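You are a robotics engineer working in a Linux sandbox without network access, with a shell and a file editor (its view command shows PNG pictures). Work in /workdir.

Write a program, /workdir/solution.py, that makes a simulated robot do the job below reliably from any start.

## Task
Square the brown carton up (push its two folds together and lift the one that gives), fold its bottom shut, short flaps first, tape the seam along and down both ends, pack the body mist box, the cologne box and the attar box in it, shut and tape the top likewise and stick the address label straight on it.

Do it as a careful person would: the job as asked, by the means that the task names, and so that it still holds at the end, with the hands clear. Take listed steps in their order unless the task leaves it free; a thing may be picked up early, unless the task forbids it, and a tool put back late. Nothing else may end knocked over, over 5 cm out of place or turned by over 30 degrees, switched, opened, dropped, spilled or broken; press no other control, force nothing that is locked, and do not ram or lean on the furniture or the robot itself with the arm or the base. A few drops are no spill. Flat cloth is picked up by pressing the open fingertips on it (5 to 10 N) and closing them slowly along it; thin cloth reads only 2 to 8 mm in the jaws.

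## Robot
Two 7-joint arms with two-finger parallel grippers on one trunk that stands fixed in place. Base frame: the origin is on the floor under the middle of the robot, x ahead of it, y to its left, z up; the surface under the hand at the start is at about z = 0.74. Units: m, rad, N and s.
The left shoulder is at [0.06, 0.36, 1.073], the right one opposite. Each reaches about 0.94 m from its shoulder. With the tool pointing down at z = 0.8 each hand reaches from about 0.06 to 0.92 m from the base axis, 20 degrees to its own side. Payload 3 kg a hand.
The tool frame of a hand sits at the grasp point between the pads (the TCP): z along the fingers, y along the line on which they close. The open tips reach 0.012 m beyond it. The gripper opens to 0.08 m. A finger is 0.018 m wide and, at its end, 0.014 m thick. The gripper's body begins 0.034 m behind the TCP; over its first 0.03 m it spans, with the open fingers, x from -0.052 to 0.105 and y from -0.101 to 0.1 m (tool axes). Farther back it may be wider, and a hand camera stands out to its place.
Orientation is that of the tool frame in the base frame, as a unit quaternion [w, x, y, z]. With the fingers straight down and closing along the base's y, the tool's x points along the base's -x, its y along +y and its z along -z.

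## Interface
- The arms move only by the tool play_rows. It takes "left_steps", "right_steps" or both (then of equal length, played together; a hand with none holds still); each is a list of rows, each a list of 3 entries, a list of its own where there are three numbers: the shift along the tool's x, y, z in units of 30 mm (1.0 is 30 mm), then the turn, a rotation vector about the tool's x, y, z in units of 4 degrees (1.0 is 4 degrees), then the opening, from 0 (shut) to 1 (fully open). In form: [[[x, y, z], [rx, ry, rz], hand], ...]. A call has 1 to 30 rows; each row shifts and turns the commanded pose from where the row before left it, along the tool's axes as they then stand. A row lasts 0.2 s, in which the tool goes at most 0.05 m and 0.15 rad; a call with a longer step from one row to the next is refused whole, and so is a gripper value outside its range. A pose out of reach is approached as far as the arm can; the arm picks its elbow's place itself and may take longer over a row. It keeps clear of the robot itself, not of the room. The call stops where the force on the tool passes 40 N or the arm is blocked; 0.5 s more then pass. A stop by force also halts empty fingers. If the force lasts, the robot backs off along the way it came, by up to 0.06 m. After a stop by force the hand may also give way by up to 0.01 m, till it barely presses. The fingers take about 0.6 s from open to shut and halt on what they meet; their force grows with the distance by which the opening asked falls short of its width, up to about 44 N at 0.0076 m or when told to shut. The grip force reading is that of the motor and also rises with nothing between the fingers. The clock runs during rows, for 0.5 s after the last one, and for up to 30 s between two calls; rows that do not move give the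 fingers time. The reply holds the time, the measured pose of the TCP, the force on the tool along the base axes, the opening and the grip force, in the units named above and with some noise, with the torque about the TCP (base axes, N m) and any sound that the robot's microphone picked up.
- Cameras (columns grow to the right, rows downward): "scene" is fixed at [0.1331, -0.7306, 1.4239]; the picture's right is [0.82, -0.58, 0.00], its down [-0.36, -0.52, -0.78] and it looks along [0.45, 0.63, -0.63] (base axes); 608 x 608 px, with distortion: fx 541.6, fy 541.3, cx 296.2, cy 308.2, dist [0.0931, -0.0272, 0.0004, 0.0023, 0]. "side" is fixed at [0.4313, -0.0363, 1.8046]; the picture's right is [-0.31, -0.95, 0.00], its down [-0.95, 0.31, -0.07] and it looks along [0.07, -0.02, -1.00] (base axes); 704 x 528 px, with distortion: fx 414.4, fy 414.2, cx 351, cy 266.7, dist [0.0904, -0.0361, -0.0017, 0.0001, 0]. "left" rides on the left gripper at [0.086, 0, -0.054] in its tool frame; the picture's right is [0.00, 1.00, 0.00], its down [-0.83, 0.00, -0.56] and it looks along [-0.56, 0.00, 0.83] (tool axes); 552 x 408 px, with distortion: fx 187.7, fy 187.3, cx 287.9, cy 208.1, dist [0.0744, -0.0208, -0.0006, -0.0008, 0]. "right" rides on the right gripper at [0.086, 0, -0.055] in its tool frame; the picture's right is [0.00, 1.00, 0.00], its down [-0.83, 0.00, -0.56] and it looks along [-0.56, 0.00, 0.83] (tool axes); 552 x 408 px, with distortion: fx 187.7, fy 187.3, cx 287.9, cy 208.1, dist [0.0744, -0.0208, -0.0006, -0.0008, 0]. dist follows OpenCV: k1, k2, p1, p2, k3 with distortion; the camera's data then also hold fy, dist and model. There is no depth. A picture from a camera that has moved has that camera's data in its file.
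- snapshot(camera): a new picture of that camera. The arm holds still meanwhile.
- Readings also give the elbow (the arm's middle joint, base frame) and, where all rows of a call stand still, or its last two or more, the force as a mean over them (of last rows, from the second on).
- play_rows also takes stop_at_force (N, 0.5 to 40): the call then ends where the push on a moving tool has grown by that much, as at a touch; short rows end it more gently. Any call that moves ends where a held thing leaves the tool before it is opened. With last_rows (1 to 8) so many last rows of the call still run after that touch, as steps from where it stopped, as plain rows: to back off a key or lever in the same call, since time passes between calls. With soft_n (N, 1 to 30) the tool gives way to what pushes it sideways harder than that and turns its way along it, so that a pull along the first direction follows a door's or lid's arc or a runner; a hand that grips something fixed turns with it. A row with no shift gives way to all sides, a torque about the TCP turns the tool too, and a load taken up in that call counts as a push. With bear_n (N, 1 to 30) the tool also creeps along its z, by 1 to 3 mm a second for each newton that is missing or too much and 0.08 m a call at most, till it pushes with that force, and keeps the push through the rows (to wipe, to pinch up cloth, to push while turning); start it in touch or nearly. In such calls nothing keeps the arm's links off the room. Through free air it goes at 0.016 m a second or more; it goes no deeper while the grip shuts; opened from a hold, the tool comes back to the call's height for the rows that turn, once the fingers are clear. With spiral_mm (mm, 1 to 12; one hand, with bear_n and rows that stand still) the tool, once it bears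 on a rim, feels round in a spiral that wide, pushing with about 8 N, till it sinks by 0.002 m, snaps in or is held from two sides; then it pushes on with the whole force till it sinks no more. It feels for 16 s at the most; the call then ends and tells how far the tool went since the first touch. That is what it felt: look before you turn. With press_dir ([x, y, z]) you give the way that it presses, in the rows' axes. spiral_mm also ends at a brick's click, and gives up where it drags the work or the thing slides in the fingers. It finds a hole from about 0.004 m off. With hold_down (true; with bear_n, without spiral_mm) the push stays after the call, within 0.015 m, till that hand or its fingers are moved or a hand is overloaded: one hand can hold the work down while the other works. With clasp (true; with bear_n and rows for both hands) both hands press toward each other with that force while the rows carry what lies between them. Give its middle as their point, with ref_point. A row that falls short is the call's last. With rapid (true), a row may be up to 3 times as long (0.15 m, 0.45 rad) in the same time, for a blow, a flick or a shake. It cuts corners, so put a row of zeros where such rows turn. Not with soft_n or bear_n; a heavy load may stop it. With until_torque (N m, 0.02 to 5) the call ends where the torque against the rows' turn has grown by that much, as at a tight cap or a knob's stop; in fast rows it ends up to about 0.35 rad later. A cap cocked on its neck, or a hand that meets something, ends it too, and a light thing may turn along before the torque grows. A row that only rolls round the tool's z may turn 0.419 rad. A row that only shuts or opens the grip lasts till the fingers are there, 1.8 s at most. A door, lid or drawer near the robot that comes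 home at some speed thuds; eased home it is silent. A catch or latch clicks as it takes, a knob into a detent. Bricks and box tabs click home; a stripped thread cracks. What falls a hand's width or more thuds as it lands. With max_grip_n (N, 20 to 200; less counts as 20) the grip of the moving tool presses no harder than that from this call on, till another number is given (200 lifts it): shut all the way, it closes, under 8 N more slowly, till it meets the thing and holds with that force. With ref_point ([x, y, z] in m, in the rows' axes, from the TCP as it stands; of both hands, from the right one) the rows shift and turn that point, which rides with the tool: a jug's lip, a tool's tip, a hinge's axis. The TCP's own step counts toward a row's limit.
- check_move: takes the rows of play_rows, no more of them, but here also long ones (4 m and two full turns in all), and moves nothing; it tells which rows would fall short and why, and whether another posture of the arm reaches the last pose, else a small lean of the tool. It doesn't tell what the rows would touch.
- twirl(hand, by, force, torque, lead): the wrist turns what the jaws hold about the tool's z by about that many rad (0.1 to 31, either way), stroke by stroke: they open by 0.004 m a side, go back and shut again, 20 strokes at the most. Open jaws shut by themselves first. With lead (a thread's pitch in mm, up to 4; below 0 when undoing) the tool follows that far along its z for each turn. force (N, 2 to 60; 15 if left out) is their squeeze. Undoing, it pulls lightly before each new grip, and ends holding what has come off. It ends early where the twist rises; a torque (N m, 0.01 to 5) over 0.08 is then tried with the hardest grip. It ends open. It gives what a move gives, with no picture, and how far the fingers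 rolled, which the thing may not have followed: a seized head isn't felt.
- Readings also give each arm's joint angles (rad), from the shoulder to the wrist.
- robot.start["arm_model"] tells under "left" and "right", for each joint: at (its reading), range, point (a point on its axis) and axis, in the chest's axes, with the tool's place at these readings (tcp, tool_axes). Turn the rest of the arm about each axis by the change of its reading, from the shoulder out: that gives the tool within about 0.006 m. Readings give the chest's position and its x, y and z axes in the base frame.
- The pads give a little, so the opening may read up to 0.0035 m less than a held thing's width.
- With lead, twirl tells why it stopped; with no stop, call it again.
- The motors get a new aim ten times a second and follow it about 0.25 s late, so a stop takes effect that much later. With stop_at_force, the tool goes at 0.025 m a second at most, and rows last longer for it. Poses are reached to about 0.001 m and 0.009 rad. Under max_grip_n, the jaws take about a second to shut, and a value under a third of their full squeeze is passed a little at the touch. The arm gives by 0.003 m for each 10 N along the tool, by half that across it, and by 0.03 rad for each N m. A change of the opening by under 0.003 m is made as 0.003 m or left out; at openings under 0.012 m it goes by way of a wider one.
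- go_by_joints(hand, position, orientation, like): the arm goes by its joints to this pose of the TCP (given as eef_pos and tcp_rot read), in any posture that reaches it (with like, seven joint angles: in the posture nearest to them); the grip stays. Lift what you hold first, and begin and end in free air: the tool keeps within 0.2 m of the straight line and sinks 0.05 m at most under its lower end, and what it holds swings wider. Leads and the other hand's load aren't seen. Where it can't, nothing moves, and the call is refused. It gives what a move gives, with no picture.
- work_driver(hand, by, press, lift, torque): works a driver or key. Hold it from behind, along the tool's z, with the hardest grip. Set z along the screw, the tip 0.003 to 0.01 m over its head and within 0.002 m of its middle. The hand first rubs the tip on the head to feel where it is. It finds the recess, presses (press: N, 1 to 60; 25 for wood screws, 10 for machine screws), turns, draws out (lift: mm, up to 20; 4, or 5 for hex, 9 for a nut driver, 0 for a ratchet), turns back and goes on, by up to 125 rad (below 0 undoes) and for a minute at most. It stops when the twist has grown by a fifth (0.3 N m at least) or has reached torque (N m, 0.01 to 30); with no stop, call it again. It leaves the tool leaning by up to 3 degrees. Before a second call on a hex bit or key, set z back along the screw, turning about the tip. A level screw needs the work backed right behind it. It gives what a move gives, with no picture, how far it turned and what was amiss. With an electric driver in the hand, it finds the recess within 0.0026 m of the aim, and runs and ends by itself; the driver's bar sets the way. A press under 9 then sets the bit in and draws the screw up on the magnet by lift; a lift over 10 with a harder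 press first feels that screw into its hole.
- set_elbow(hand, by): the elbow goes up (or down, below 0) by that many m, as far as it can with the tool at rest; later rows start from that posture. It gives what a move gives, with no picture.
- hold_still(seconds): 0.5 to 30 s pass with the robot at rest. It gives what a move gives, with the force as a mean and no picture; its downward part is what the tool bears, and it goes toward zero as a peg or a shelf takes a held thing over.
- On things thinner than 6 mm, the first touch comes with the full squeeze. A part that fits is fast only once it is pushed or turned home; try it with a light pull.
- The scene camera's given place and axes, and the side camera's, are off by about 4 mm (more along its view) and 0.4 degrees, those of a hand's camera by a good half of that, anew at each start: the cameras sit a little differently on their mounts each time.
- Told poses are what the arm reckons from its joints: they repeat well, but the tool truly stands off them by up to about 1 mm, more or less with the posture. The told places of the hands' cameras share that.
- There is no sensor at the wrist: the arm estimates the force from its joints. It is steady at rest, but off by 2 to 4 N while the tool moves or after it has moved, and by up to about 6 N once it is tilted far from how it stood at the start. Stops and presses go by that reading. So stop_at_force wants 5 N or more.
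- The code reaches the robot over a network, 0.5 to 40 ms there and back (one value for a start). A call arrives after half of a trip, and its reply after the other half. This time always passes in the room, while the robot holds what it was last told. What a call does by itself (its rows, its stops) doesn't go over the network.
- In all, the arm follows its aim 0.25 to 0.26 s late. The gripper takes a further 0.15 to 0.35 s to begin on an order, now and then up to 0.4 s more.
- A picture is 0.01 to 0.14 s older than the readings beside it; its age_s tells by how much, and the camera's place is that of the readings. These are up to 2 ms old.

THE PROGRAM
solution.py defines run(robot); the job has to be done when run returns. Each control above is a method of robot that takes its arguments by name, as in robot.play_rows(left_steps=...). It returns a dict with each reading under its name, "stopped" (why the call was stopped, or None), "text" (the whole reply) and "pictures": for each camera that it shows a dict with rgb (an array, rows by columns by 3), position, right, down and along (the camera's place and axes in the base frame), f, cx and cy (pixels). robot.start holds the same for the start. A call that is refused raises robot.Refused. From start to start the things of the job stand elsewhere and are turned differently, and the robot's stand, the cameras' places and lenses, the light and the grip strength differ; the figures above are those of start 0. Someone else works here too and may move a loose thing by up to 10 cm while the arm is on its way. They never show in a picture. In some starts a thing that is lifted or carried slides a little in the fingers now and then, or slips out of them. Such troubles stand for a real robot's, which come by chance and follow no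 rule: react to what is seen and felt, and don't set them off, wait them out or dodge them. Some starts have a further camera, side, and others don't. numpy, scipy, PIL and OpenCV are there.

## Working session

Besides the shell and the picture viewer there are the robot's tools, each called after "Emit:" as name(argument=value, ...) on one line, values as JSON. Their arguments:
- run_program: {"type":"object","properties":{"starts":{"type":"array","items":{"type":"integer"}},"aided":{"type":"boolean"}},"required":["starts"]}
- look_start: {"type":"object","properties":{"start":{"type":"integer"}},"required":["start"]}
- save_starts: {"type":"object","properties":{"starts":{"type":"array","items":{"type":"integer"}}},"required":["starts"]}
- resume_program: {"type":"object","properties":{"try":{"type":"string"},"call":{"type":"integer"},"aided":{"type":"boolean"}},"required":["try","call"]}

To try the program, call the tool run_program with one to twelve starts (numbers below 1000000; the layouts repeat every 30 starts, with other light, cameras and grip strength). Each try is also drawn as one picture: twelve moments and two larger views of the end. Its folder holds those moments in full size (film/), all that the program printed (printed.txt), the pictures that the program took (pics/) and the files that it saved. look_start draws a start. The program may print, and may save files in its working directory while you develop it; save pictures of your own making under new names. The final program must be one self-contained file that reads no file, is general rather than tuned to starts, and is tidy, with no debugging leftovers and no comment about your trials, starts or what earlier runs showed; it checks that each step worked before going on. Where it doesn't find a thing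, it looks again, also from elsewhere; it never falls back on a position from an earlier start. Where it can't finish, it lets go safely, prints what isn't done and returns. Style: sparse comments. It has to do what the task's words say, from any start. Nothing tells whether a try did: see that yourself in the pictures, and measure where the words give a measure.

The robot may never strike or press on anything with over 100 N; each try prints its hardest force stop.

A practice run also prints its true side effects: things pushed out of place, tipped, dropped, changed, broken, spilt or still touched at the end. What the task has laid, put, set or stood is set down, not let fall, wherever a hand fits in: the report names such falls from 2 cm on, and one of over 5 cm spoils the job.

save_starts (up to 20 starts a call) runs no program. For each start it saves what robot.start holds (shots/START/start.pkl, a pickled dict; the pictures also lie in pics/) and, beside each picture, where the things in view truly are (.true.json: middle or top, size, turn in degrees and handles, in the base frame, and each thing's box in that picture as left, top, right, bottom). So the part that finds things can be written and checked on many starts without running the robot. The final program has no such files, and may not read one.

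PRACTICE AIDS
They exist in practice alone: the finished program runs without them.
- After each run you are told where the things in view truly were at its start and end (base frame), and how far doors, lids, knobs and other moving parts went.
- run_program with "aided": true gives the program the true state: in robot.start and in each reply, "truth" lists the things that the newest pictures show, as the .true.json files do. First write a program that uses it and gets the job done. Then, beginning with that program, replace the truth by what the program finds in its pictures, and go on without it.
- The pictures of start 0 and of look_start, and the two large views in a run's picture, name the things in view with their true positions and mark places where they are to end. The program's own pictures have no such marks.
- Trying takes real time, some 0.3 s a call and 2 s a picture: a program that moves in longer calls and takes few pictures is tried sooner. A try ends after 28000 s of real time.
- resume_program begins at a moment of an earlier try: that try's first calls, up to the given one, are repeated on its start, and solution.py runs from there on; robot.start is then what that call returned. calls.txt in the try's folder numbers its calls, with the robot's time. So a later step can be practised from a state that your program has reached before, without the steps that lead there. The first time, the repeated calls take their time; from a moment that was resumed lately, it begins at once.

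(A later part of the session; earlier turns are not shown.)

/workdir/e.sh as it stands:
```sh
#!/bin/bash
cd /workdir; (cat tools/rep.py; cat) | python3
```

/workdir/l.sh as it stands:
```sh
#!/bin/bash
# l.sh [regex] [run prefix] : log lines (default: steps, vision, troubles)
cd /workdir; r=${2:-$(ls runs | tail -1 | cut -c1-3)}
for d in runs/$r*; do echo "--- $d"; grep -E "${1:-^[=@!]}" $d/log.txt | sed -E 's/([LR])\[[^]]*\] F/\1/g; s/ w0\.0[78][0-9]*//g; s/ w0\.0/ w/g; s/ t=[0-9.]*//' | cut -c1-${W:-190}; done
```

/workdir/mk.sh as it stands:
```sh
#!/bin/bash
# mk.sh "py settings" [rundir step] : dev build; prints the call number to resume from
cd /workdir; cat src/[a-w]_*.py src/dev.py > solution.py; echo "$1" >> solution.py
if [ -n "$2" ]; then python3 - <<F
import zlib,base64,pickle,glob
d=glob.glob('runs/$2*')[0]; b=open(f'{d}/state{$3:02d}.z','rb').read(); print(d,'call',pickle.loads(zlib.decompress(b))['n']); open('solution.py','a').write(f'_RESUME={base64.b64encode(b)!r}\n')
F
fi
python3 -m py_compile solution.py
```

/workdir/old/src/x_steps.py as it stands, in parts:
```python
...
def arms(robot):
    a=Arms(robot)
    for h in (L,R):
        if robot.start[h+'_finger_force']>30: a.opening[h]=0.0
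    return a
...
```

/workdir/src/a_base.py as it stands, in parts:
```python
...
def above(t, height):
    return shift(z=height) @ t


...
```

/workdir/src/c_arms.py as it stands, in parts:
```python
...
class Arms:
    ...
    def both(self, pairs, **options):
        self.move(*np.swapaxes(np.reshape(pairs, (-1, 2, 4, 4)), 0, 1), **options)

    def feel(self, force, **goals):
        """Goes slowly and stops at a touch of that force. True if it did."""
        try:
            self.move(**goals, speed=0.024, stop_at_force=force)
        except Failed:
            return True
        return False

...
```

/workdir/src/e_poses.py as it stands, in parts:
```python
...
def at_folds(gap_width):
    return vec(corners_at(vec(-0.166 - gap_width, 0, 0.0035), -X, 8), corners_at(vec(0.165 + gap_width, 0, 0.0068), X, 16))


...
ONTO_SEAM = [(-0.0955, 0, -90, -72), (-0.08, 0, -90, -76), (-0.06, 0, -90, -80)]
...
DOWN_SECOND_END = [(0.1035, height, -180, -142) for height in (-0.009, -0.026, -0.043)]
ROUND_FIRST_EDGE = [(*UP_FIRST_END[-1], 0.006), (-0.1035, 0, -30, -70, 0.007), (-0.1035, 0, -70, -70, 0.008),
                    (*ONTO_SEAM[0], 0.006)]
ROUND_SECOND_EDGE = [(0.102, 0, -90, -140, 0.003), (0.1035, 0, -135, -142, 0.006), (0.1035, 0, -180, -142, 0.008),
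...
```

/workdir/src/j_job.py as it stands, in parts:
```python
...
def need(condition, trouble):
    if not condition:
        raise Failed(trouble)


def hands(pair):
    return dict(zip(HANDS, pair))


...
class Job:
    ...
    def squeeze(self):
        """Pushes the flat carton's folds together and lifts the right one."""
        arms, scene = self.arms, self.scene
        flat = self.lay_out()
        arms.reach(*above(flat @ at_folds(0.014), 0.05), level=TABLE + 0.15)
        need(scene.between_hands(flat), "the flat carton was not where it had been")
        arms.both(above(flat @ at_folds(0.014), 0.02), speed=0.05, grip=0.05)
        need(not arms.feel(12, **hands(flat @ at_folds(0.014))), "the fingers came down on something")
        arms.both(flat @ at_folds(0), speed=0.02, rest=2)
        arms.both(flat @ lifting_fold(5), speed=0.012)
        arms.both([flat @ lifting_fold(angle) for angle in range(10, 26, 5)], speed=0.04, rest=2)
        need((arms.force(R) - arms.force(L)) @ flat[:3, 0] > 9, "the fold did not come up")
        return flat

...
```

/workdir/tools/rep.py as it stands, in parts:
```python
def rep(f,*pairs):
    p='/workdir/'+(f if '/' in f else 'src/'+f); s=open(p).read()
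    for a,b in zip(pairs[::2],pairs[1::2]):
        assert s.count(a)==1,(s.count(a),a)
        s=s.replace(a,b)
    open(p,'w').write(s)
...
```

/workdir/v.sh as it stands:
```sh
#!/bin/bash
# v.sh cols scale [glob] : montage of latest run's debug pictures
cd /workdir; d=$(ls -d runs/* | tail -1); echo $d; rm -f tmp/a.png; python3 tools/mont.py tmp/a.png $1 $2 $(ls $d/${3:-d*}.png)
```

Emit:
run_program(starts=[7,9,17,27,3,5], aided=true)

```text
start 7: the program ran to its end; ended at 962 s after 517 calls; force stops 0; side effects: body mist box was let fall 2 cm into its place; cologne box was let fall 2 cm into its place; attar box was let fall 2 cm into its place; picture: runs/053_start7/film.png
truly, at the start (base frame, m): brown carton middle [0.372, -0.231, 0.742], turned -66.0 degrees; body mist box middle [0.273, -0.051, 0.758], turned -86.0 degrees; brown carton inside top [0.331, -0.25, 0.813], turned -66.0 degrees; cologne box middle [0.4, 0.021, 0.758], turned -27.0 degrees; attar box middle [0.437, 0.181, 0.758], turned -83.0 degrees; address label middle [0.6, -0.041, 0.815], turned -88.0 degrees; label feeder middle [0.643, -0.039, 0.777], turned -88.0 degrees; brown carton back top flap middle [0.507, -0.324, 0.751], turned to 0.0 degrees (shut 90.0, open 0.0); brown carton back wall middle [0.429, -0.359, 0.751], turned to 178.0 degrees (shut 90.0, open 0.0); brown carton right bottom flap middle [0.366, -0.42, 0.744], turned to -0.0 degrees (shut 90.0, open 0.0); brown carton back bottom flap middle [0.35, -0.394, 0.751], turned to 0.0 degrees (shut 90.0, open 0.0); brown carton left top flap middle [0.435, -0.17, 0.748], turned to 0.0 degrees (shut 90.0, open 0.0); red tape gun middle [0.546, -0.638, 0.769], turned 15.0 degrees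; brown carton front top flap middle [0.45, -0.196, 0.742], turned to 0.0 degrees (shut 90.0, open 0.0); brown carton left wall middle [0.359, -0.204, 0.748], turned to 2.0 degrees (shut 90.0, open 0.0); brown carton front bottom flap middle [0.293, -0.267, 0.742], turned to 0.0 degrees (shut 90.0, open 0.0)
truly, at the end (base frame, m): brown carton middle [0.484, 0.031, 0.792], turned -168.0 degrees; body mist box middle [0.412, 0.096, 0.765], turned -169.0 degrees; brown carton inside top [0.468, 0.102, 0.748], turned -168.0 degrees; cologne box middle [0.521, 0.114, 0.765], turned -162.0 degrees; attar box middle [0.463, 0.108, 0.761], turned 11.0 degrees; address label middle [0.476, 0.067, 0.845], turned -80.0 degrees; brown carton back top flap middle [0.461, 0.137, 0.843], turned to 90.3 degrees (shut 90.0, open 0.0); brown carton left top flap middle [0.533, 0.116, 0.839], turned to 90.0 degrees (shut 90.0, open 0.0); brown carton back wall middle [0.453, 0.172, 0.792], turned to 90.1 degrees (shut 90.0, open 0.0); brown carton right top flap middle [0.404, 0.088, 0.839], turned to 90.0 degrees (shut 90.0, open 0.0); brown carton front top flap middle [0.476, 0.066, 0.843], turned to 90.3 degrees (shut 90.0, open 0.0); brown carton left wall middle [0.568, 0.123, 0.792], turned to 89.9 degrees (shut 90.0, open 0.0); brown carton back bottom flap middle [0.461, 0.137, 0.742], turned to 90.0 degrees (shut 90.0, open 0.0); brown carton right wall middle [0.369, 0.08, 0.792], turned to 89.9 degrees (shut 90.0, open 0.0); brown carton left bottom flap middle [0.533, 0.116, 0.745], turned to 89.7 degrees (shut 90.0, open 0.0); brown carton front bottom flap middle [0.476, 0.066, 0.742], turned to 90.0 degrees (shut 90.0, open 0.0)
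truly, parts that move: brown carton back top flap turns from 90 (shut) to 0 (open) degrees: 0 at the start, -78.4 to 90.3 on the way, 90.3 at the end; brown carton back wall turns from 90 (shut) to 0 (open) degrees: 178 at the start, 45 to 178 on the way, 90.1 at the end; brown carton right bottom flap turns from 90 (shut) to 0 (open) degrees: -0 at the start, -0 to 153.5 on the way, 89.8 at the end; brown carton back bottom flap turns from 90 (shut) to 0 (open) degrees: 0 at the start, -0.6 to 90.4 on the way, 90 at the end; brown carton left top flap turns from 90 (shut) to 0 (open) degrees: 0 at the start, -98.6 to 140.5 on the way, 90 at the end; brown carton front top flap turns from 90 (shut) to 0 (open) degrees: 0 at the start, -78.7 to 90.3 on the way, 90.3 at the end; brown carton left wall turns from 90 (shut) to 0 (open) degrees: 2 at the start, 2 to 135 on the way, 89.9 at the end; brown carton front bottom flap turns from 90 (shut) to 0 (open) degrees: 0 at the start, -0.4 to 90.4 on the way, 90 at the end

start 9: the program ran to its end; ended at 944 s after 511 calls; force stops 0; side effects: none; picture: runs/053_start9/film.png
truly, at the start (base frame, m): body mist box middle [0.529, 0.014, 0.758], turned 166.0 degrees; brown carton inside top [0.592, -0.165, 0.813], turned -148.0 degrees; cologne box middle [0.734, 0.094, 0.758], turned -5.0 degrees; attar box middle [0.529, 0.216, 0.758], turned 161.0 degrees; address label middle [0.788, -0.076, 0.815], turned -78.0 degrees; brown carton back wall middle [0.498, -0.278, 0.751], turned to 178.0 degrees (shut 90.0, open 0.0); brown carton back bottom flap middle [0.452, -0.205, 0.751], turned to 0.0 degrees (shut 90.0, open 0.0); brown carton right wall middle [0.473, -0.294, 0.744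], turned to 2.0 degrees (shut 90.0, open 0.0); brown carton right bottom flap middle [0.429, -0.225, 0.744], turned to -0.0 degrees (shut 90.0, open 0.0); brown carton back top flap middle [0.545, -0.351, 0.751], turned to 0.0 degrees (shut 90.0, open 0.0); brown carton front bottom flap middle [0.57, -0.13, 0.742], turned to 0.0 degrees (shut 90.0, open 0.0); brown carton left wall middle [0.642, -0.187, 0.748], turned to 2.0 degrees (shut 90.0, open 0.0); brown carton left bottom flap middle [0.598, -0.117, 0.748], turned to 0.0 degrees (shut 90.0, open 0.0); brown carton right top flap middle [0.517, -0.364, 0.744], turned to -0.0 degrees (shut 90.0, open 0.0); brown carton front top flap middle [0.663, -0.276, 0.742], turned to 0.0 degrees (shut 90.0, open 0.0); brown carton left top flap middle [0.686, -0.256, 0.748], turned to 0.0 degrees (shut 90.0, open 0.0)
truly, at the end (base frame, m): brown carton middle [0.546, 0.0, 0.792], turned 176.0 degrees; body mist box middle [0.496, 0.08, 0.765], turned 175.0 degrees; brown carton inside top [0.55, 0.072, 0.748], turned 176.0 degrees; cologne box middle [0.605, 0.068, 0.765], turned 1.0 degrees; attar box middle [0.549, 0.085, 0.761], turned 175.0 degrees; address label middle [0.549, 0.038, 0.845], turned -94.0 degrees; brown carton back top flap middle [0.553, 0.108, 0.843], turned to 90.3 degrees (shut 90.0, open 0.0); brown carton right top flap middle [0.484, 0.076, 0.839], turned to 90.0 degrees (shut 90.0, open 0.0); brown carton back wall middle [0.555, 0.144, 0.792], turned to 90.0 degrees (shut 90.0, open 0.0); brown carton left top flap middle [0.617, 0.068, 0.839], turned to 90.0 degrees (shut 90.0, open 0.0); brown carton front top flap middle [0.548, 0.036, 0.843], turned to 90.3 degrees (shut 90.0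, open 0.0); brown carton right wall middle [0.449, 0.079, 0.792], turned to 90.0 degrees (shut 90.0, open 0.0); brown carton back bottom flap middle [0.553, 0.108, 0.742], turned to 90.0 degrees (shut 90.0, open 0.0); brown carton left wall middle [0.652, 0.065, 0.792], turned to 90.0 degrees (shut 90.0, open 0.0)
truly, parts that move: brown carton back wall turns from 90 (shut) to 0 (open) degrees: 178 at the start, 45 to 178 on the way, 90 at the end; brown carton back bottom flap turns from 90 (shut) to 0 (open) degrees: 0 at the start, -1.4 to 90.3 on the way, 90 at the end; brown carton right wall turns from 90 (shut) to 0 (open) degrees: 2 at the start, 2 to 135 on the way, 90 at the end; brown carton right bottom flap turns from 90 (shut) to 0 (open) degrees: -0 at the start, -0 to 155.5 on the way, 89.9 at the end; brown carton back top flap turns from 90 (shut) to 0 (open) degrees: 0 at the start, -79.7 to 90.3 on the way, 90.3 at the end; brown carton front bottom flap turns from 90 (shut) to 0 (open) degrees: 0 at the start, -1.4 to 90.3 on the way, 90 at the end; brown carton left wall turns from 90 (shut) to 0 (open) degrees: 2 at the start, 2 to 135 on the way, 90 at the end; brown carton left bottom flap turns from 90 (shut) to 0 (open) degrees: 0 at the start, 0 to 149.9 on the way, 89.7 at the end

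start 17: the program ran to its end; ended at 958 s after 509 calls; force stops 0; side effects: body mist box was let fall 2 cm into its place; cologne box was let fall 2 cm into its place; picture: runs/053_start17/film.png
truly, at the start (base frame, m): body mist box middle [0.503, 0.029, 0.758], turned 53.0 degrees; brown carton inside top [0.391, -0.244, 0.813], turned -77.0 degrees; cologne box middle [0.395, 0.034, 0.758], turned -13.0 degrees; attar box middle [0.433, 0.236, 0.758], turned 57.0 degrees; address label middle [0.575, -0.129, 0.815], turned -72.0 degrees; brown carton back wall middle [0.467, -0.37, 0.751], turned to 178.0 degrees (shut 90.0, open 0.0); brown carton back bottom flap middle [0.383, -0.39, 0.751], turned to 0.0 degrees (shut 90.0, open 0.0); brown carton right bottom flap middle [0.394, -0.419, 0.744], turned to -0.0 degrees (shut 90.0, open 0.0); brown carton back top flap middle [0.551, -0.35, 0.751], turned to 0.0 degrees (shut 90.0, open 0.0); brown carton left wall middle [0.428, -0.205, 0.748], turned to 2.0 degrees (shut 90.0, open 0.0); brown carton front bottom flap middle [0.351, -0.254, 0.742], turned to 0.0 degrees (shut 90.0, open 0.0); brown carton left bottom flap middle [0.348, -0.224, 0.748], turned to 0.0 degrees (shut 90.0, open 0.0); label feeder middle [0.616, -0.116, 0.777], turned -72.0 degrees; brown carton right top flap middle [0.554, -0.38, 0.744], turned to -0.0 degrees (shut 90.0, open 0.0); brown carton front top flap middle [0.519, -0.214, 0.742], turned to 0.0 degrees (shut 90.0, open 0.0); brown carton left top flap middle [0.508, -0.186, 0.748], turned to 0.0 degrees (shut 90.0, open 0.0)
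truly, at the end (base frame, m): brown carton middle [0.482, 0.032, 0.792], turned -168.0 degrees; body mist box middle [0.412, 0.097, 0.765], turned -171.0 degrees; brown carton inside top [0.467, 0.103, 0.748], turned -168.0 degrees; cologne box middle [0.52, 0.116, 0.765], turned 16.0 degrees; attar box middle [0.464, 0.112, 0.761], turned 11.0 degrees; address label middle [0.475, 0.069, 0.845], turned -80.0 degrees; brown carton back top flap middle [0.459, 0.138, 0.843], turned to 90.3 degrees (shut 90.0, open 0.0); brown carton left top flap middle [0.532, 0.116, 0.839], turned to 89.9 degrees (shut 90.0, open 0.0); brown carton back wall middle [0.452, 0.173, 0.792], turned to 90.0 degrees (shut 90.0, open 0.0); brown carton right top flap middle [0.402, 0.089, 0.839], turned to 90.0 degrees (shut 90.0, open 0.0); brown carton front top flap middle [0.474, 0.067, 0.843], turned to 90.3 degrees (shut 90.0, open 0.0); brown carton left wall middle [0.567, 0.124, 0.792], turned to 90.0 degrees (shut 90.0, open 0.0); red tape gun middle [0.448, -0.553, 0.769], turned 19.0 degrees; brown carton back bottom flap middle [0.459, 0.138, 0.742], turned to 90.0 degrees (shut 90.0, open 0.0); label feeder middle [0.616, -0.116, 0.777], turned -72.0 degrees; brown carton right wall middle [0.367, 0.082, 0.792], turned to 90.0 degrees (shut 90.0, open 0.0)
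truly, parts that move: brown carton back wall turns from 90 (shut) to 0 (open) degrees: 178 at the start, 45 to 178 on the way, 90 at the end; brown carton back bottom flap turns from 90 (shut) to 0 (open) degrees: 0 at the start, -1.3 to 90.3 on the way, 90 at the end; brown carton right bottom flap turns from 90 (shut) to 0 (open) degrees: -0 at the start, -0 to 156 on the way, 89.8 at the end; brown carton back top flap turns from 90 (shut) to 0 (open) degrees: 0 at the start, -77.6 to 90.3 on the way, 90.3 at the end; brown carton left wall turns from 90 (shut) to 0 (open) degrees: 2 at the start, 2 to 135 on the way, 90 at the end; brown carton front bottom flap turns from 90 (shut) to 0 (open) degrees: 0 at the start, -1.4 to 90.4 on the way, 90 at the end; brown carton left bottom flap turns from 90 (shut) to 0 (open) degrees: 0 at the start, 0 to 152.9 on the way, 89.7 at the end; brown carton right top flap turns from 90 (shut) to 0 (open) degrees: -0 at the start, -98.3 to 140.7 on the way, 90 at the end

start 27: the program ran to its end; ended at 990 s after 539 calls; force stops 1, the hardest at 40 N; side effects: attar box was let fall 2 cm into its place; picture: runs/053_start27/film.png
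truly, at the start (base frame, m): brown carton middle [0.42, -0.178, 0.742], turned -66.0 degrees; body mist box middle [0.481, 0.156, 0.758], turned -20.0 degrees; brown carton inside top [0.379, -0.196, 0.813], turned -66.0 degrees; cologne box middle [0.364, 0.192, 0.758], turned -170.0 degrees; attar box middle [0.486, 0.021, 0.758], turned 97.0 degrees; address label middle [0.634, 0.032, 0.815], turned -118.0 degrees; brown carton back top flap middle [0.556, -0.269, 0.751], turned to 0.0 degrees (shut 90.0, open 0.0); label feeder middle [0.672, 0.012, 0.777], turned -118.0 degrees; brown carton right top flap middle [0.565, -0.298, 0.744], turned to -0.0 degrees (shut 90.0, open 0.0); brown carton back wall middle [0.478, -0.305, 0.751], turned to 178.0 degrees (shut 90.0, open 0.0); brown carton right wall middle [0.49, -0.333, 0.744], turned to 2.0 degrees (shut 90.0, open 0.0); brown carton front top flap middle [0.498, -0.142, 0.742], turned to 0.0 degrees (shut 90.0, open 0.0); brown carton left top flap middle [0.482, -0.116, 0.748], turned to 0.0 degrees (shut 90.0, open 0.0); carton leaflet middle [0.869, -0.384, 0.873], turned -86.0 degrees; brown carton left wall middle [0.407, -0.15, 0.748], turned to 2.0 degrees (shut 90.0, open 0.0); brown carton back bottom flap middle [0.399, -0.341, 0.751], turned to 0.0 degrees (shut 90.0, open 0.0)
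truly, at the end (base frame, m): brown carton middle [0.482, 0.059, 0.792], turned -174.0 degrees; body mist box middle [0.419, 0.135, 0.765], turned 4.0 degrees; brown carton inside top [0.475, 0.131, 0.748], turned -174.0 degrees; cologne box middle [0.531, 0.139, 0.765], turned -169.0 degrees; attar box middle [0.473, 0.14, 0.761], turned -175.0 degrees; address label middle [0.476, 0.101, 0.845], turned -86.0 degrees; brown carton back top flap middle [0.472, 0.167, 0.843], turned to 90.3 degrees (shut 90.0, open 0.0); brown carton left top flap middle [0.541, 0.137, 0.839], turned to 89.9 degrees (shut 90.0, open 0.0); brown carton back wall middle [0.468, 0.202, 0.792], turned to 89.8 degrees (shut 90.0, open 0.0); brown carton right top flap middle [0.409, 0.124, 0.839], turned to 89.9 degrees (shut 90.0, open 0.0); brown carton front top flap middle [0.478, 0.095, 0.843], turned to 90.3 degrees (shut 90.0, open 0.0); brown carton left wall middle [0.576, 0.141, 0.792], turned to 90.2 degrees (shut 90.0, open 0.0); brown carton right wall middle [0.374, 0.121, 0.792], turned to 90.2 degrees (shut 90.0, open 0.0); brown carton back bottom flap middle [0.472, 0.167, 0.742], turned to 90.0 degrees (shut 90.0, open 0.0); red tape gun middle [0.575, -0.541, 0.769], turned -4.0 degrees; brown carton left bottom flap middle [0.541, 0.137, 0.745], turned to 89.7 degrees (shut 90.0, open 0.0)
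truly, parts that move: brown carton back top flap turns from 90 (shut) to 0 (open) degrees: 0 at the start, -79.5 to 90.3 on the way, 90.3 at the end; brown carton right top flap turns from 90 (shut) to 0 (open) degrees: -0 at the start, -98.9 to 140.7 on the way, 89.9 at the end; brown carton back wall turns from 90 (shut) to 0 (open) degrees: 178 at the start, 45 to 178 on the way, 89.8 at the end; brown carton right wall turns from 90 (shut) to 0 (open) degrees: 2 at the start, 2 to 135 on the way, 90.2 at the end; brown carton front top flap turns from 90 (shut) to 0 (open) degrees: 0 at the start, -79.1 to 90.3 on the way, 90.3 at the end; brown carton left top flap turns from 90 (shut) to 0 (open) degrees: 0 at the start, -97.5 to 137.1 on the way, 89.9 at the end; brown carton left wall turns from 90 (shut) to 0 (open) degrees: 2 at the start, 2 to 135 on the way, 90.2 at the end; brown carton back bottom flap turns from 90 (shut) to 0 (open) degrees: 0 at the start, -1.4 to 90.4 on the way, 90 at the end

start 3: the program ran to its end; ended at 1049 s after 581 calls; force stops 0; side effects: cologne box was let fall 2 cm into its place; picture: runs/053_start3/film.png
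truly, at the start (base frame, m): brown carton middle [0.395, -0.14, 0.742], turned -90.0 degrees; body mist box middle [0.294, 0.041, 0.758], turned -79.0 degrees; brown carton inside top [0.35, -0.14, 0.813], turned -90.0 degrees; cologne box middle [0.56, 0.113, 0.758], turned 125.0 degrees; attar box middle [0.416, 0.213, 0.758], turned -43.0 degrees; address label middle [0.588, -0.01, 0.815], turned -90.0 degrees; brown carton back top flap middle [0.481, -0.28, 0.751], turned to 0.0 degrees (shut 90.0, open 0.0); brown carton right top flap middle [0.477, -0.31, 0.744], turned to -0.0 degrees (shut 90.0, open 0.0); carton leaflet middle [0.839, -0.33, 0.873], turned -90.0 degrees; brown carton front top flap middle [0.481, -0.14, 0.742], turned to 0.0 degrees (shut 90.0, open 0.0); brown carton back wall middle [0.395, -0.28, 0.751], turned to 178.0 degrees (shut 90.0, open 0.0); brown carton left top flap middle [0.477, -0.11, 0.748], turned to 0.0 degrees (shut 90.0, open 0.0); brown carton right wall middle [0.395, -0.31, 0.744], turned to 2.0 degrees (shut 90.0, open 0.0); label feeder middle [0.631, -0.01, 0.777], turned -90.0 degrees; brown carton left wall middle [0.395, -0.11, 0.748], turned to 2.0 degrees (shut 90.0, open 0.0); brown carton back bottom flap middle [0.309, -0.28, 0.751], turned to 0.0 degrees (shut 90.0, open 0.0)
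truly, at the end (base frame, m): brown carton middle [0.464, 0.036, 0.792], turned -160.0 degrees; body mist box middle [0.385, 0.089, 0.765], turned -161.0 degrees; brown carton inside top [0.439, 0.103, 0.748], turned -160.0 degrees; cologne box middle [0.491, 0.123, 0.765], turned -154.0 degrees; attar box middle [0.436, 0.111, 0.761], turned -159.0 degrees; address label middle [0.451, 0.072, 0.845], turned -71.0 degrees; brown carton back top flap middle [0.427, 0.137, 0.843], turned to 90.3 degrees (shut 90.0, open 0.0); brown carton left top flap middle [0.501, 0.126, 0.839], turned to 90.0 degrees (shut 90.0, open 0.0); brown carton back wall middle [0.414, 0.17, 0.792], turned to 90.0 degrees (shut 90.0, open 0.0); brown carton left wall middle [0.535, 0.139, 0.792], turned to 90.0 degrees (shut 90.0, open 0.0); brown carton front top flap middle [0.452, 0.069, 0.843], turned to 90.3 degrees (shut 90.0, open 0.0); brown carton right top flap middle [0.377, 0.08, 0.839], turned to 90.0 degrees (shut 90.0, open 0.0); red tape gun middle [0.496, -0.552, 0.769], turned 8.0 degrees; brown carton left bottom flap middle [0.501, 0.126, 0.745], turned to 89.7 degrees (shut 90.0, open 0.0); brown carton back bottom flap middle [0.427, 0.137, 0.742], turned to 90.0 degrees (shut 90.0, open 0.0); brown carton right wall middle [0.344, 0.068, 0.792], turned to 90.0 degrees (shut 90.0, open 0.0)
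truly, parts that move: brown carton back top flap turns from 90 (shut) to 0 (open) degrees: 0 at the start, -78.9 to 90.3 on the way, 90.3 at the end; brown carton right top flap turns from 90 (shut) to 0 (open) degrees: -0 at the start, -98.3 to 140.7 on the way, 90 at the end; brown carton front top flap turns from 90 (shut) to 0 (open) degrees: 0 at the start, -77.5 to 90.3 on the way, 90.3 at the end; brown carton back wall turns from 90 (shut) to 0 (open) degrees: 178 at the start, 45 to 178 on the way, 90 at the end; brown carton left top flap turns from 90 (shut) to 0 (open) degrees: 0 at the start, -96.7 to 140.3 on the way, 90 at the end; brown carton right wall turns from 90 (shut) to 0 (open) degrees: 2 at the start, 2 to 135 on the way, 90 at the end; brown carton left wall turns from 90 (shut) to 0 (open) degrees: 2 at the start, 2 to 135 on the way, 90 at the end; brown carton back bottom flap turns from 90 (shut) to 0 (open) degrees: 0 at the start, -0.1 to 90.4 on the way, 90 at the end

start 5: the program ran to its end; ended at 863 s after 472 calls; force stops 0; side effects: wk carton back top is still touched; wk carton front top is still touched; body mist box was let fall 2 cm into its place; cologne box was let fall 3 cm into its place; attar box was let fall 2 cm into its place; picture: runs/053_start5/film.png
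truly, at the start (base frame, m): brown carton middle [0.41, -0.047, 0.742], turned -93.0 degrees; body mist box middle [0.335, 0.321, 0.758], turned 100.0 degrees; brown carton inside top [0.366, -0.045, 0.813], turned -93.0 degrees; cologne box middle [0.381, 0.169, 0.758], turned 66.0 degrees; attar box middle [0.605, 0.269, 0.758], turned -42.0 degrees; address label middle [0.557, 0.061, 0.815], turned -76.0 degrees; brown carton back top flap middle [0.49, -0.191, 0.751], turned to 0.0 degrees (shut 90.0, open 0.0); carton leaflet middle [0.802, -0.116, 0.873], turned -89.0 degrees; brown carton front top flap middle [0.496, -0.051, 0.742], turned to 0.0 degrees (shut 90.0, open 0.0); brown carton right top flap middle [0.484, -0.22, 0.744], turned to -0.0 degrees (shut 90.0, open 0.0); brown carton left top flap middle [0.494, -0.021, 0.748], turned to 0.0 degrees (shut 90.0, open 0.0); label feeder middle [0.599, 0.072, 0.777], turned -76.0 degrees; brown carton back wall middle [0.404, -0.186, 0.751], turned to 178.0 degrees (shut 90.0, open 0.0); brown carton right wall middle [0.402, -0.217, 0.744], turned to 2.0 degrees (shut 90.0, open 0.0); brown carton left wall middle [0.412, -0.017, 0.748], turned to 2.0 degrees (shut 90.0, open 0.0); brown carton back bottom flap middle [0.317, -0.182, 0.751], turned to 0.0 degrees (shut 90.0, open 0.0)
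truly, at the end (base frame, m): brown carton middle [0.434, 0.15, 0.792], turned -176.0 degrees; body mist box middle [0.374, 0.225, 0.765], turned 3.0 degrees; brown carton inside top [0.429, 0.222, 0.748], turned -176.0 degrees; cologne box middle [0.484, 0.231, 0.765], turned 11.0 degrees; attar box middle [0.427, 0.231, 0.761], turned 5.0 degrees; address label middle [0.557, 0.061, 0.815], turned -76.0 degrees; brown carton right top flap middle [0.363, 0.217, 0.839], turned to 89.6 degrees (shut 90.0, open 0.0); brown carton back top flap middle [0.426, 0.258, 0.844], turned to 88.9 degrees (shut 90.0, open 0.0); brown carton front top flap middle [0.431, 0.186, 0.844], turned to 89.2 degrees (shut 90.0, open 0.0); brown carton right wall middle [0.327, 0.215, 0.792], turned to 90.0 degrees (shut 90.0, open 0.0); brown carton left top flap middle [0.495, 0.227, 0.839], turned to 89.6 degrees (shut 90.0, open 0.0); brown carton back wall middle [0.424, 0.294, 0.792], turned to 90.0 degrees (shut 90.0, open 0.0); brown carton back bottom flap middle [0.426, 0.258, 0.742], turned to 90.0 degrees (shut 90.0, open 0.0); brown carton front bottom flap middle [0.431, 0.186, 0.742], turned to 90.0 degrees (shut 90.0, open 0.0); brown carton left wall middle [0.53, 0.229, 0.792], turned to 90.0 degrees (shut 90.0, open 0.0); brown carton left bottom flap middle [0.495, 0.227, 0.745], turned to 89.7 degrees (shut 90.0, open 0.0)
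truly, parts that move: brown carton back top flap turns from 90 (shut) to 0 (open) degrees: 0 at the start, -77.9 to 90.3 on the way, 88.9 at the end; brown carton front top flap turns from 90 (shut) to 0 (open) degrees: 0 at the start, -80.2 to 90.3 on the way, 89.2 at the end; brown carton right top flap turns from 90 (shut) to 0 (open) degrees: -0 at the start, -98.2 to 140.5 on the way, 89.6 at the end; brown carton left top flap turns from 90 (shut) to 0 (open) degrees: 0 at the start, -96.9 to 140.7 on the way, 89.6 at the end; brown carton back wall turns from 90 (shut) to 0 (open) degrees: 178 at the start, 45 to 178 on the way, 90 at the end; brown carton right wall turns from 90 (shut) to 0 (open) degrees: 2 at the start, 2 to 135 on the way, 90 at the end; brown carton left wall turns from 90 (shut) to 0 (open) degrees: 2 at the start, 2 to 135 on the way, 90 at the end; brown carton back bottom flap turns from 90 (shut) to 0 (open) degrees: 0 at the start, -0.1 to 90.4 on the way, 90 at the end
Stopped at 10 shutting and taping the top Failed('stopped in row 9 (right hand): the held thing left the tool; the commanded pose is now the m
```

```bash
cd /workdir && W=230 ./l.sh '^!|== done|@is_taped' 053
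```

```text
--- runs/053_start17
!#203 put.tape R[1,-1,-1] w221 stopped in row 2 (right hand): the force on the tool changed by as much as was asked; the commanded pose now lies on the row's line, as far  | gun=[441,-551,770]y21t2
@is_taped 31 True
!#438 put.tape R[0,0,-2] w221 stopped in row 2 (right hand): the force on the tool changed by as much as was asked; the commanded pose now lies on the row's line, as far  | gun=[448,-553,770]y19t2
@is_taped 67 True
== done real 1204
--- runs/053_start27
!#83 squeeze.erect L[1,0,-2] w498 R[-2,0,1] w5 stopped in row 5 (left hand): the force on the tool passed its limit at 40 N (the readings are from after the stop); the commanded pose is n 
!FAILED the fingers came down on something erect squeeze
!#220 put.tape R[-1,0,-3] w22 stopped in row 5 (right hand): the force on the tool changed by as much as was asked; the commanded pose now lies on the row's line, as far  | gun=[572,-541,769]y-4t0
@is_taped 36 True
@is_taped 72 True
== done real 1217
--- runs/053_start3
!FAILED the roller lost the carton shut tape roll_tape roll
!#180 put.put_down R[0,0,-1] w22 stopped in row 3 (right hand): the force on the tool changed by as much as was asked; the commanded pose now lies on the row's line, as far  | gun=[471,-553,769]y10t0
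!#261 put.tape R[-1,0,-1] w22 stopped in row 3 (right hand): the force on the tool changed by as much as was asked; the commanded pose now lies on the row's line, as far  | gun=[481,-554,771]y8t3
@is_taped 39 True
@is_taped 76 True
== done real 1359
--- runs/053_start5
!#33 carry.put L[-1,2,-1] w429 stopped in row 11 (left hand): the held thing left the tool; the commanded pose is now the measured one | body m=[784,452,758]y50t0
!FAILED stopped in row 11 (left hand): the held thing left the tool; the comma park put carry reach travel
!#59 carry.put L[-1,0,1] w462 stopped in row 2 (left hand): the held thing left the tool; the commanded pose is now the measured one | cologn=[382,169,758]y66t0
!FAILED stopped in row 2 (left hand): the held thing left the tool; the comman park put carry reach rise
!#102 carry.put L[0,1,0] w451 stopped in row 2 (left hand): the held thing left the tool; the commanded pose is now the measured one | attar =[605,271,758]y-43t0
!FAILED stopped in row 2 (left hand): the held thing left the tool; the comman park put carry reach rise
@is_taped 53 True
!#326 go_by_joints REFUSED it found no way there; nothing moved
!#374 pack L[-1,1,-2] w511 stopped in row 11 (left hand): the force on the tool changed by as much as was asked; the commanded pose now lies on the row's line, as far  | cologn=[516,228,794]y27t34
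!#471 tape.shut R[2,-2,2] w heard: thud stopped in row 9 (right hand): the held thing left the tool; the commanded pose is now the measured one 
!FAILED stopped in row 9 (right hand): the held thing left the tool; the comma shut tape reach rise
!STOP 10 KeyError(Failed('stopped in row 9 (right hand): the held thing left the tool; the commanded pose is 
--- runs/053_start7
@is_taped 31 True
@is_taped 67 True
== done real 1201
--- runs/053_start9
@is_taped 31 True
!#438 put.tape R[-1,-1,-3] w22 stopped in row 2 (right hand): the force on the tool changed by as much as was asked; the commanded pose now lies on the row's line, as far  | gun=[662,-611,771]y27t2
@is_taped 67 True
== done real 1134
```

```bash
cd /workdir && grep -E '^.?#(7[6-9]|8[0-4]|9[0-9]) |^@' runs/053_start27/log.txt | awk '/#7[6-9]/{f=1} f' | head -32 | sed -E 's/ t=[0-9.]*//; s/stopped in.*\|/STOP |/' | cut -c1-200
```

```text
#78 squeeze.erect L[0.4141,0.0116,0.8896] F[1,0,1] w0.0798 R[0.4841,-0.3623,0.8894] F[-1,0,1] w0.08 
#79 squeeze.erect L[0.4135,0.0123,0.804] F[1,0,2] w0.0798 R[0.4845,-0.362,0.8055] F[0,-1,0] w0.08 
@between_hands 16 True
#82 squeeze.erect L[0.4136,0.0124,0.7735] F[3,-2,0] w0.0498 R[0.484,-0.3625,0.7757] F[-2,0,1] w0.05 
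!#83 squeeze.erect L[0.4134,0.0123,0.7535] F[1,0,-2] w0.0498 R[0.4847,-0.3623,0.756] F[-2,0,1] w0.05 stopped in row 5 (left hand): the force on the tool passed its limit at 40 N (the readings are from
#90 back_off.let_go L[0.4802,0.331,1.1005] F[-1,-2,1] w0.0498 
#91 hover.look_at_flat L[0.4659,-0.0353,1.0501] F[2,0,-1] w0.0798 R[0.4642,-0.3141,1.0499] F[-1,-2,0] w0.08 
#92 hover.look_at_flat L[0.4645,-0.0365,1.0215] F[3,1,0] w0.0798 R[0.4643,-0.3146,1.022] F[1,-2,1] w0.08 
@see flat carton s0.91 0.80 (0.449,-0.175,-80) err -1,-1,0.2
#95 squeeze.erect L[0.4135,0.0113,0.8902] F[0,-1,1] w0.0798 R[0.4821,-0.3617,0.8905] F[1,0,0] w0.08 
#96 squeeze.erect L[0.4147,0.0117,0.8038] F[4,0,3] w0.0798 R[0.4823,-0.3622,0.8058] F[0,0,1] w0.08 
@between_hands 21 True
#99 squeeze.erect L[0.4149,0.0118,0.7744] F[-1,0,1] w0.0498 R[0.4826,-0.361,0.7767] F[0,-1,0] w0.05 
@carton 24 s0.32 0.77 0.43 (0.441,-0.053,-112) err 1,-0,1.2 skew 6 [-1, -3, -2, 1]
@carton 26 s0.38 0.75 0.35 (0.441,-0.052,-112) err 1,-2,-0.6 skew -0 [80, 81, -5, -1]
@carton 28 s0.38 0.79 0.33 (0.441,-0.052,-111) err 1,-2,-0.0 skew 1 [80, 82, -5, -1]
@carton 30 s0.36 0.85 0.85 (0.491,-0.078,-152) err 0,0,0.2 skew 1 [79, 81, 1, 1]
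@carton 32 s0.49 0.81 0.81 (0.498,-0.087,-154) err -1,3,-0.4 skew 3 [86, 86, 88, 87]
@see tape gun s0.89 0.92 (0.572,-0.541,-3) err 0,-0,-0.4
@still_there 34 tape gun right 0.90 True
@is_taped 36 True
@carton 39 s0.47 0.86 0.86 (0.498,-0.089,-153) err 0,0,1.0 skew 2 [84, 83, 83, 87]
@carton 42 s0.41 0.64 0.64 (0.479,0.101,-85) err -0,1,-0.5 skew -0 [-5, 1, 2, 1]
@carton 44 s0.37 0.71 0.71 (0.491,0.098,-144) err -1,-1,0.4 skew -2 [-2, -1, -2, 1]
@carton 46 s0.26 0.65 0.09 (0.492,0.095,-142) err -1,1,-0.6 skew -1 [-51, -52, -40, -41]
@see body mist box s0.65 0.98 0.79 0.42 0.31 (0.821,0.340,-90) err 1,-1,0.2
@still_there 48 body mist box left 0.89 True
@is_packed 49 body mist box True
@see cologne box s0.65 0.96 0.96 0.92 0.31 (0.730,0.340,-90) err -0,-0,-0.2
@still_there 51 cologne box left 0.96 True
@is_packed 52 cologne box True
@see attar box s0.74 0.84 0.93 0.19 0.39 (0.789,0.219,-0) err -1,-2,-0.4
```

```bash
cd /workdir && grep -B22 -m1 'FAILED' runs/053_start3/log.txt | sed -E 's/ t=[0-9.]*//; s/stopped in.*\|/STOP |/' | cut -c1-170; grep -o 'finger_force[^,]*' runs/053_start3/log.txt | head -1
```

```text
#151 take.tape R[0.416,-0.5794,0.8033] F[-1,0,0] w0.0598 
#152 take.tape R[0.4165,-0.5792,0.7691] F[-1,0,1] w0.0598 
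#153 take.tape R[0.4162,-0.5792,0.7689] F[-2,1,0] w0.022 
#154 take.tape R[0.4003,-0.5974,0.8104] F[-1,-1,-4] w0.022 | gun=[445,-596,823]y-14t49
#155 tape.shut R[0.4002,-0.5967,1.1475] F[-1,-1,-4] w0.022 | gun=[444,-595,1160]y-14t49
#156 tape.shut R[0.6108,0.171,1.1483] F[-2,0,-4] w0.022 | gun=[613,174,1104]y-146t91
#157 tape.shut R[0.6109,0.1699,1.0244] F[-1,-1,-3] w0.022 | gun=[612,173,980]y-147t91
#158 hop.roll_tape R[0.6005,0.1627,1.0247] F[-1,-2,-4] w0.022 | gun=[602,166,980]y-147t91
#159 press.touch R[0.5915,0.1553,1.025] F[1,0,-4] w0.022 | gun=[593,158,980]y-148t91
#160 press.roll R[0.591,0.1552,1.025] F[3,1,-3] w0.0273 heard: rip | gun=[592,158,977]y-148t91
#161 press.roll R[0.5908,0.1549,1.0432] F[3,2,-3] w0.0275 heard: rip | gun=[592,158,996]y-149t91
#162 press.roll R[0.5902,0.1546,1.0615] F[3,2,-3] w0.0275 heard: rip | gun=[592,158,1014]y-149t91
#163 hop.roll_tape R[0.5662,0.1387,1.0937] F[-2,-1,1] w0.022 heard: rip | gun=[566,141,1043]y-149t91
#164 press.roll R[0.5666,0.1389,1.0884] F[0,0,5] w0.0231 heard: rip | gun=[565,139,1038]y-147t91
#165 press.roll R[0.5662,0.1384,1.087] F[0,-1,4] w0.0231 
#166 press.roll R[0.5665,0.1384,1.0862] F[0,-1,4] w0.0235 | gun=[564,138,1036]y-147t91
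#167 press.roll R[0.5664,0.1386,1.0857] F[0,-1,5] w0.0238 
#168 press.roll R[0.5669,0.1385,1.0848] F[-2,-1,4] w0.0246 
#169 press.roll R[0.5666,0.1389,1.0842] F[-1,-1,5] w0.0255 
#170 press.roll R[0.5666,0.1383,1.0833] F[-1,-1,6] w0.0264 
#171 press.roll R[0.5446,0.123,1.0855] F[-1,-1,-2] w0.0264 heard: rip | gun=[544,123,1037]y-146t90
#172 leave.tape R[0.5442,0.1222,1.1194] F[-1,-1,-4] w0.022 | gun=[549,126,1069]y-145t90
!FAILED the roller lost the carton shut tape roll_tape roll
```

```bash
cd /workdir && grep -E '^.?#(17[3-9]) ' runs/053_start3/log.txt | grep -c snap; grep -E '^.?#(35[5-9]|36[7-9]|37[0-6]|38[7-9]|46[7-9]|47[0-2]) ' runs/053_start5/log.txt | sed -E 's/ t=[0-9.]*//; s/stopped in.*\|/STOP |/' | cut -c1-150; grep -E '^.?#32[4-7] ' runs/053_start5/log.txt | cut -c1-150
```

```text
1
#355 pack L[0.4154,0.1978,0.8162] F[0,0,1] w0.0611 | body m=[422,173,765]y27t0
#356 is_packed.g L[0.4151,0.1975,1.0505] F[0,1,2] w0.0611 
#357 is_packed.g L[0.4774,0.1858,1.05] F[-1,2,-1] w0.0799 
#358 is_packed.g L[0.4771,0.1852,1.0237] F[0,1,0] w0.0799 
#367 take.take_box L[0.6394,0.4966,0.7741] F[-1,1,0] w0.0699 
#368 take.take_box L[0.6389,0.497,0.7743] F[-1,1,0] w0.0511 
#369 take.take_box L[0.6392,0.4966,0.7941] F[0,0,-2] w0.0511 | cologn=[639,460,778]y0t0
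#370 carry.pack L[0.6391,0.4969,1.0148] F[-1,1,-1] w0.0511 | cologn=[639,461,996]y0t4
#371 carry.pack L[0.4953,0.2454,1.0149] F[-2,2,-2] w0.0511 | cologn=[515,227,985]y27t31
#372 carry.pack L[0.4961,0.2457,0.9962] F[-2,1,-2] w0.0511 | cologn=[516,227,967]y27t31
#373 pack L[0.4958,0.2455,0.8671] F[-1,1,-2] w0.0511 | cologn=[516,227,838]y27t31
!#374 pack L[0.4957,0.2454,0.8251] F[-1,1,-2] w0.0511 STOP | cologn=[516,228,794]y27t34
#375 pack L[0.4957,0.2453,0.8252] F[0,2,-1] w0.0611 | cologn=[514,232,765]y37t0
#376 is_packed.g L[0.4954,0.2453,1.0501] F[0,1,-1] w0.0611 
#387 take.take_box L[0.4845,0.4586,0.7732] F[0,2,1] w0.0699 
#388 take.take_box L[0.4843,0.4586,0.773] F[0,2,1] w0.0511 
#389 take.take_box L[0.4843,0.4588,0.7928] F[-1,0,0] w0.0511 | attar =[522,459,778]y91t0
#467 take.tape R[0.469,-0.4526,0.8048] F[2,-1,4] w0.0599 
#468 take.tape R[0.469,-0.4527,0.7693] F[3,0,1] w0.0599 
#469 take.tape R[0.4695,-0.4525,0.7692] F[3,0,1] w0.0218 | gun=[508,-432,769]y4t0
#470 take.tape R[0.4689,-0.4518,0.7895] F[2,-1,-4] w0.0218 | gun=[507,-432,789]y4t0
!#471 tape.shut R[0.4692,-0.4528,1.025] F[2,-2,2] w0.0 heard: thud stopped in row 9 (right hand): the held thing left the tool; the commanded pose is 
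#324 splay t=596.5 L[0.4294,0.2704,0.9911] F[0,1,1] w0.0396 R[0.5193,0.109,0.9902] F[1,1,1] w0.04 
#325 splay t=600.9 L[0.5431,0.2273,0.9911] F[-1,2,1] w0.0396 R[0.4062,0.1507,0.9895] F[2,0,2] w0.04 
!#326 go_by_joints REFUSED it found no way there; nothing moved
#327 splay/J t=602.4 R[0.4058,0.1525,0.9902] F[2,-2,1] w0.04 
```

```bash
cd /workdir && ./e.sh <<'E'
rep('j_job.py',"""need(not arms.feel(12, **hands(flat @ at_folds(0.014))), "the fingers came down on something")
        arms.both(flat @ at_folds(0), speed=0.02, rest=2)""","""need(not arms.feel(12, **hands(above(flat @ at_folds(0.014), 0.003))), "the fingers came down on something")
        arms.both([flat @ at_folds(0.007), flat @ at_folds(0)], speed=0.012, rest=2)""")
rep('e_poses.py',"""(-0.1035, 0, -30, -70, 0.007), (-0.1035, 0, -70, -70, 0.008),
                    (*ONTO_SEAM[0], 0.006)]""","""(-0.1035, 0, -30, -70, 0.008), (-0.1035, 0, -70, -70, 0.011),
                    (*ONTO_SEAM[0], 0.011)]""")
E
./mk.sh "_FAILS=5; _PEEK=(10,11)" 053_start5 10; ./v.sh 3 0.6 'runs/053_start*/d*after11*.png'
```

```text
runs/053_start5 call 421
runs/053_start9ls: cannot access 'runs/053_start9/runs/053_start*/d*after11*.png.png': No such file or directory
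Traceback (most recent call last):
  File "/workdir/tools/mont.py", line 16, in <module>
    mont(fs,cols,out,scale,[f.split('/')[-1][:-4] for f in fs])
    ~~~~^^^^^^^^^^^^^^^^^^^^^^^^^^^^^^^^^^^^^^^^^^^^^^^^^^^^^^^
  File "/workdir/tools/mont.py", line 6, in mont
    h=max(i.shape[0] for i in ims); w=max(i.shape[1] for i in ims)
ValueError: max() iterable argument is empty
```

View /workdir/tmp/a.png

```text
The path /workdir/tmp/a.png does not exist. Please provide a valid path.
```

Emit:
resume_program(try="runs/053_start5", call=421, aided=true)

```text
start 5: the program ran to its end; ended at 987 s after 130 calls; force stops 0; side effects: body mist box was let fall 2 cm into its place; attar box was let fall 2 cm into its place; picture: runs/054_start5/film.png
truly, at the start (base frame, m): brown carton middle [0.41, -0.047, 0.742], turned -93.0 degrees; body mist box middle [0.335, 0.321, 0.758], turned 100.0 degrees; brown carton inside top [0.366, -0.045, 0.813], turned -93.0 degrees; cologne box middle [0.381, 0.169, 0.758], turned 66.0 degrees; attar box middle [0.605, 0.269, 0.758], turned -42.0 degrees; address label middle [0.557, 0.061, 0.815], turned -76.0 degrees; brown carton back top flap middle [0.49, -0.191, 0.751], turned to 0.0 degrees (shut 90.0, open 0.0); carton leaflet middle [0.802, -0.116, 0.873], turned -89.0 degrees; brown carton front top flap middle [0.496, -0.051, 0.742], turned to 0.0 degrees (shut 90.0, open 0.0); brown carton right top flap middle [0.484, -0.22, 0.744], turned to -0.0 degrees (shut 90.0, open 0.0); brown carton left top flap middle [0.494, -0.021, 0.748], turned to 0.0 degrees (shut 90.0, open 0.0); label feeder middle [0.599, 0.072, 0.777], turned -76.0 degrees; brown carton back wall middle [0.404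, -0.186, 0.751], turned to 178.0 degrees (shut 90.0, open 0.0); brown carton right wall middle [0.402, -0.217, 0.744], turned to 2.0 degrees (shut 90.0, open 0.0); brown carton left wall middle [0.412, -0.017, 0.748], turned to 2.0 degrees (shut 90.0, open 0.0); brown carton back bottom flap middle [0.317, -0.182, 0.751], turned to 0.0 degrees (shut 90.0, open 0.0)
truly, at the end (base frame, m): brown carton middle [0.433, 0.153, 0.792], turned -176.0 degrees; body mist box middle [0.373, 0.228, 0.765], turned 4.0 degrees; brown carton inside top [0.427, 0.225, 0.748], turned -176.0 degrees; cologne box middle [0.484, 0.238, 0.765], turned 13.0 degrees; attar box middle [0.425, 0.232, 0.761], turned 4.0 degrees; address label middle [0.557, 0.061, 0.815], turned -76.0 degrees; brown carton back top flap middle [0.424, 0.268, 0.865], turned to 53.0 degrees (shut 90.0, open 0.0); brown carton left top flap middle [0.493, 0.23, 0.841], turned to 87.0 degrees (shut 90.0, open 0.0); brown carton front top flap middle [0.431, 0.182, 0.865], turned to 53.0 degrees (shut 90.0, open 0.0); brown carton right top flap middle [0.361, 0.22, 0.841], turned to 87.0 degrees (shut 90.0, open 0.0); brown carton back wall middle [0.422, 0.297, 0.792], turned to 90.1 degrees (shut 90.0, open 0.0); brown carton left wall middle [0.529, 0.233, 0.792], turned to 89.9 degrees (shut 90.0, open 0.0); red tape gun middle [0.387, -0.471, 0.767], turned 79.0 degrees; brown carton right wall middle [0.326, 0.217, 0.792], turned to 89.9 degrees (shut 90.0, open 0.0); brown carton left bottom flap middle [0.493, 0.23, 0.745], turned to 89.7 degrees (shut 90.0, open 0.0); brown carton back bottom flap middle [0.425, 0.261, 0.742], turned to 90.0 degrees (shut 90.0, open 0.0)
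truly, parts that move: brown carton back top flap turns from 90 (shut) to 0 (open) degrees: 0 at the start, -77.9 to 90.3 on the way, 53 at the end; brown carton front top flap turns from 90 (shut) to 0 (open) degrees: 0 at the start, -80.2 to 90.3 on the way, 53 at the end; brown carton right top flap turns from 90 (shut) to 0 (open) degrees: -0 at the start, -98.7 to 140.7 on the way, 87 at the end; brown carton left top flap turns from 90 (shut) to 0 (open) degrees: 0 at the start, -97 to 140.7 on the way, 87 at the end; brown carton back wall turns from 90 (shut) to 0 (open) degrees: 178 at the start, 45 to 178 on the way, 90.1 at the end; brown carton right wall turns from 90 (shut) to 0 (open) degrees: 2 at the start, 2 to 135 on the way, 89.9 at the end; brown carton left wall turns from 90 (shut) to 0 (open) degrees: 2 at the start, 2 to 135 on the way, 89.9 at the end; brown carton back bottom flap turns from 90 (shut) to 0 (open) degrees: 0 at the start, -0.1 to 90.4 on the way, 90 at the end
Stopped at 10 shutting and taping the top Failed('not found: tape gun')
```

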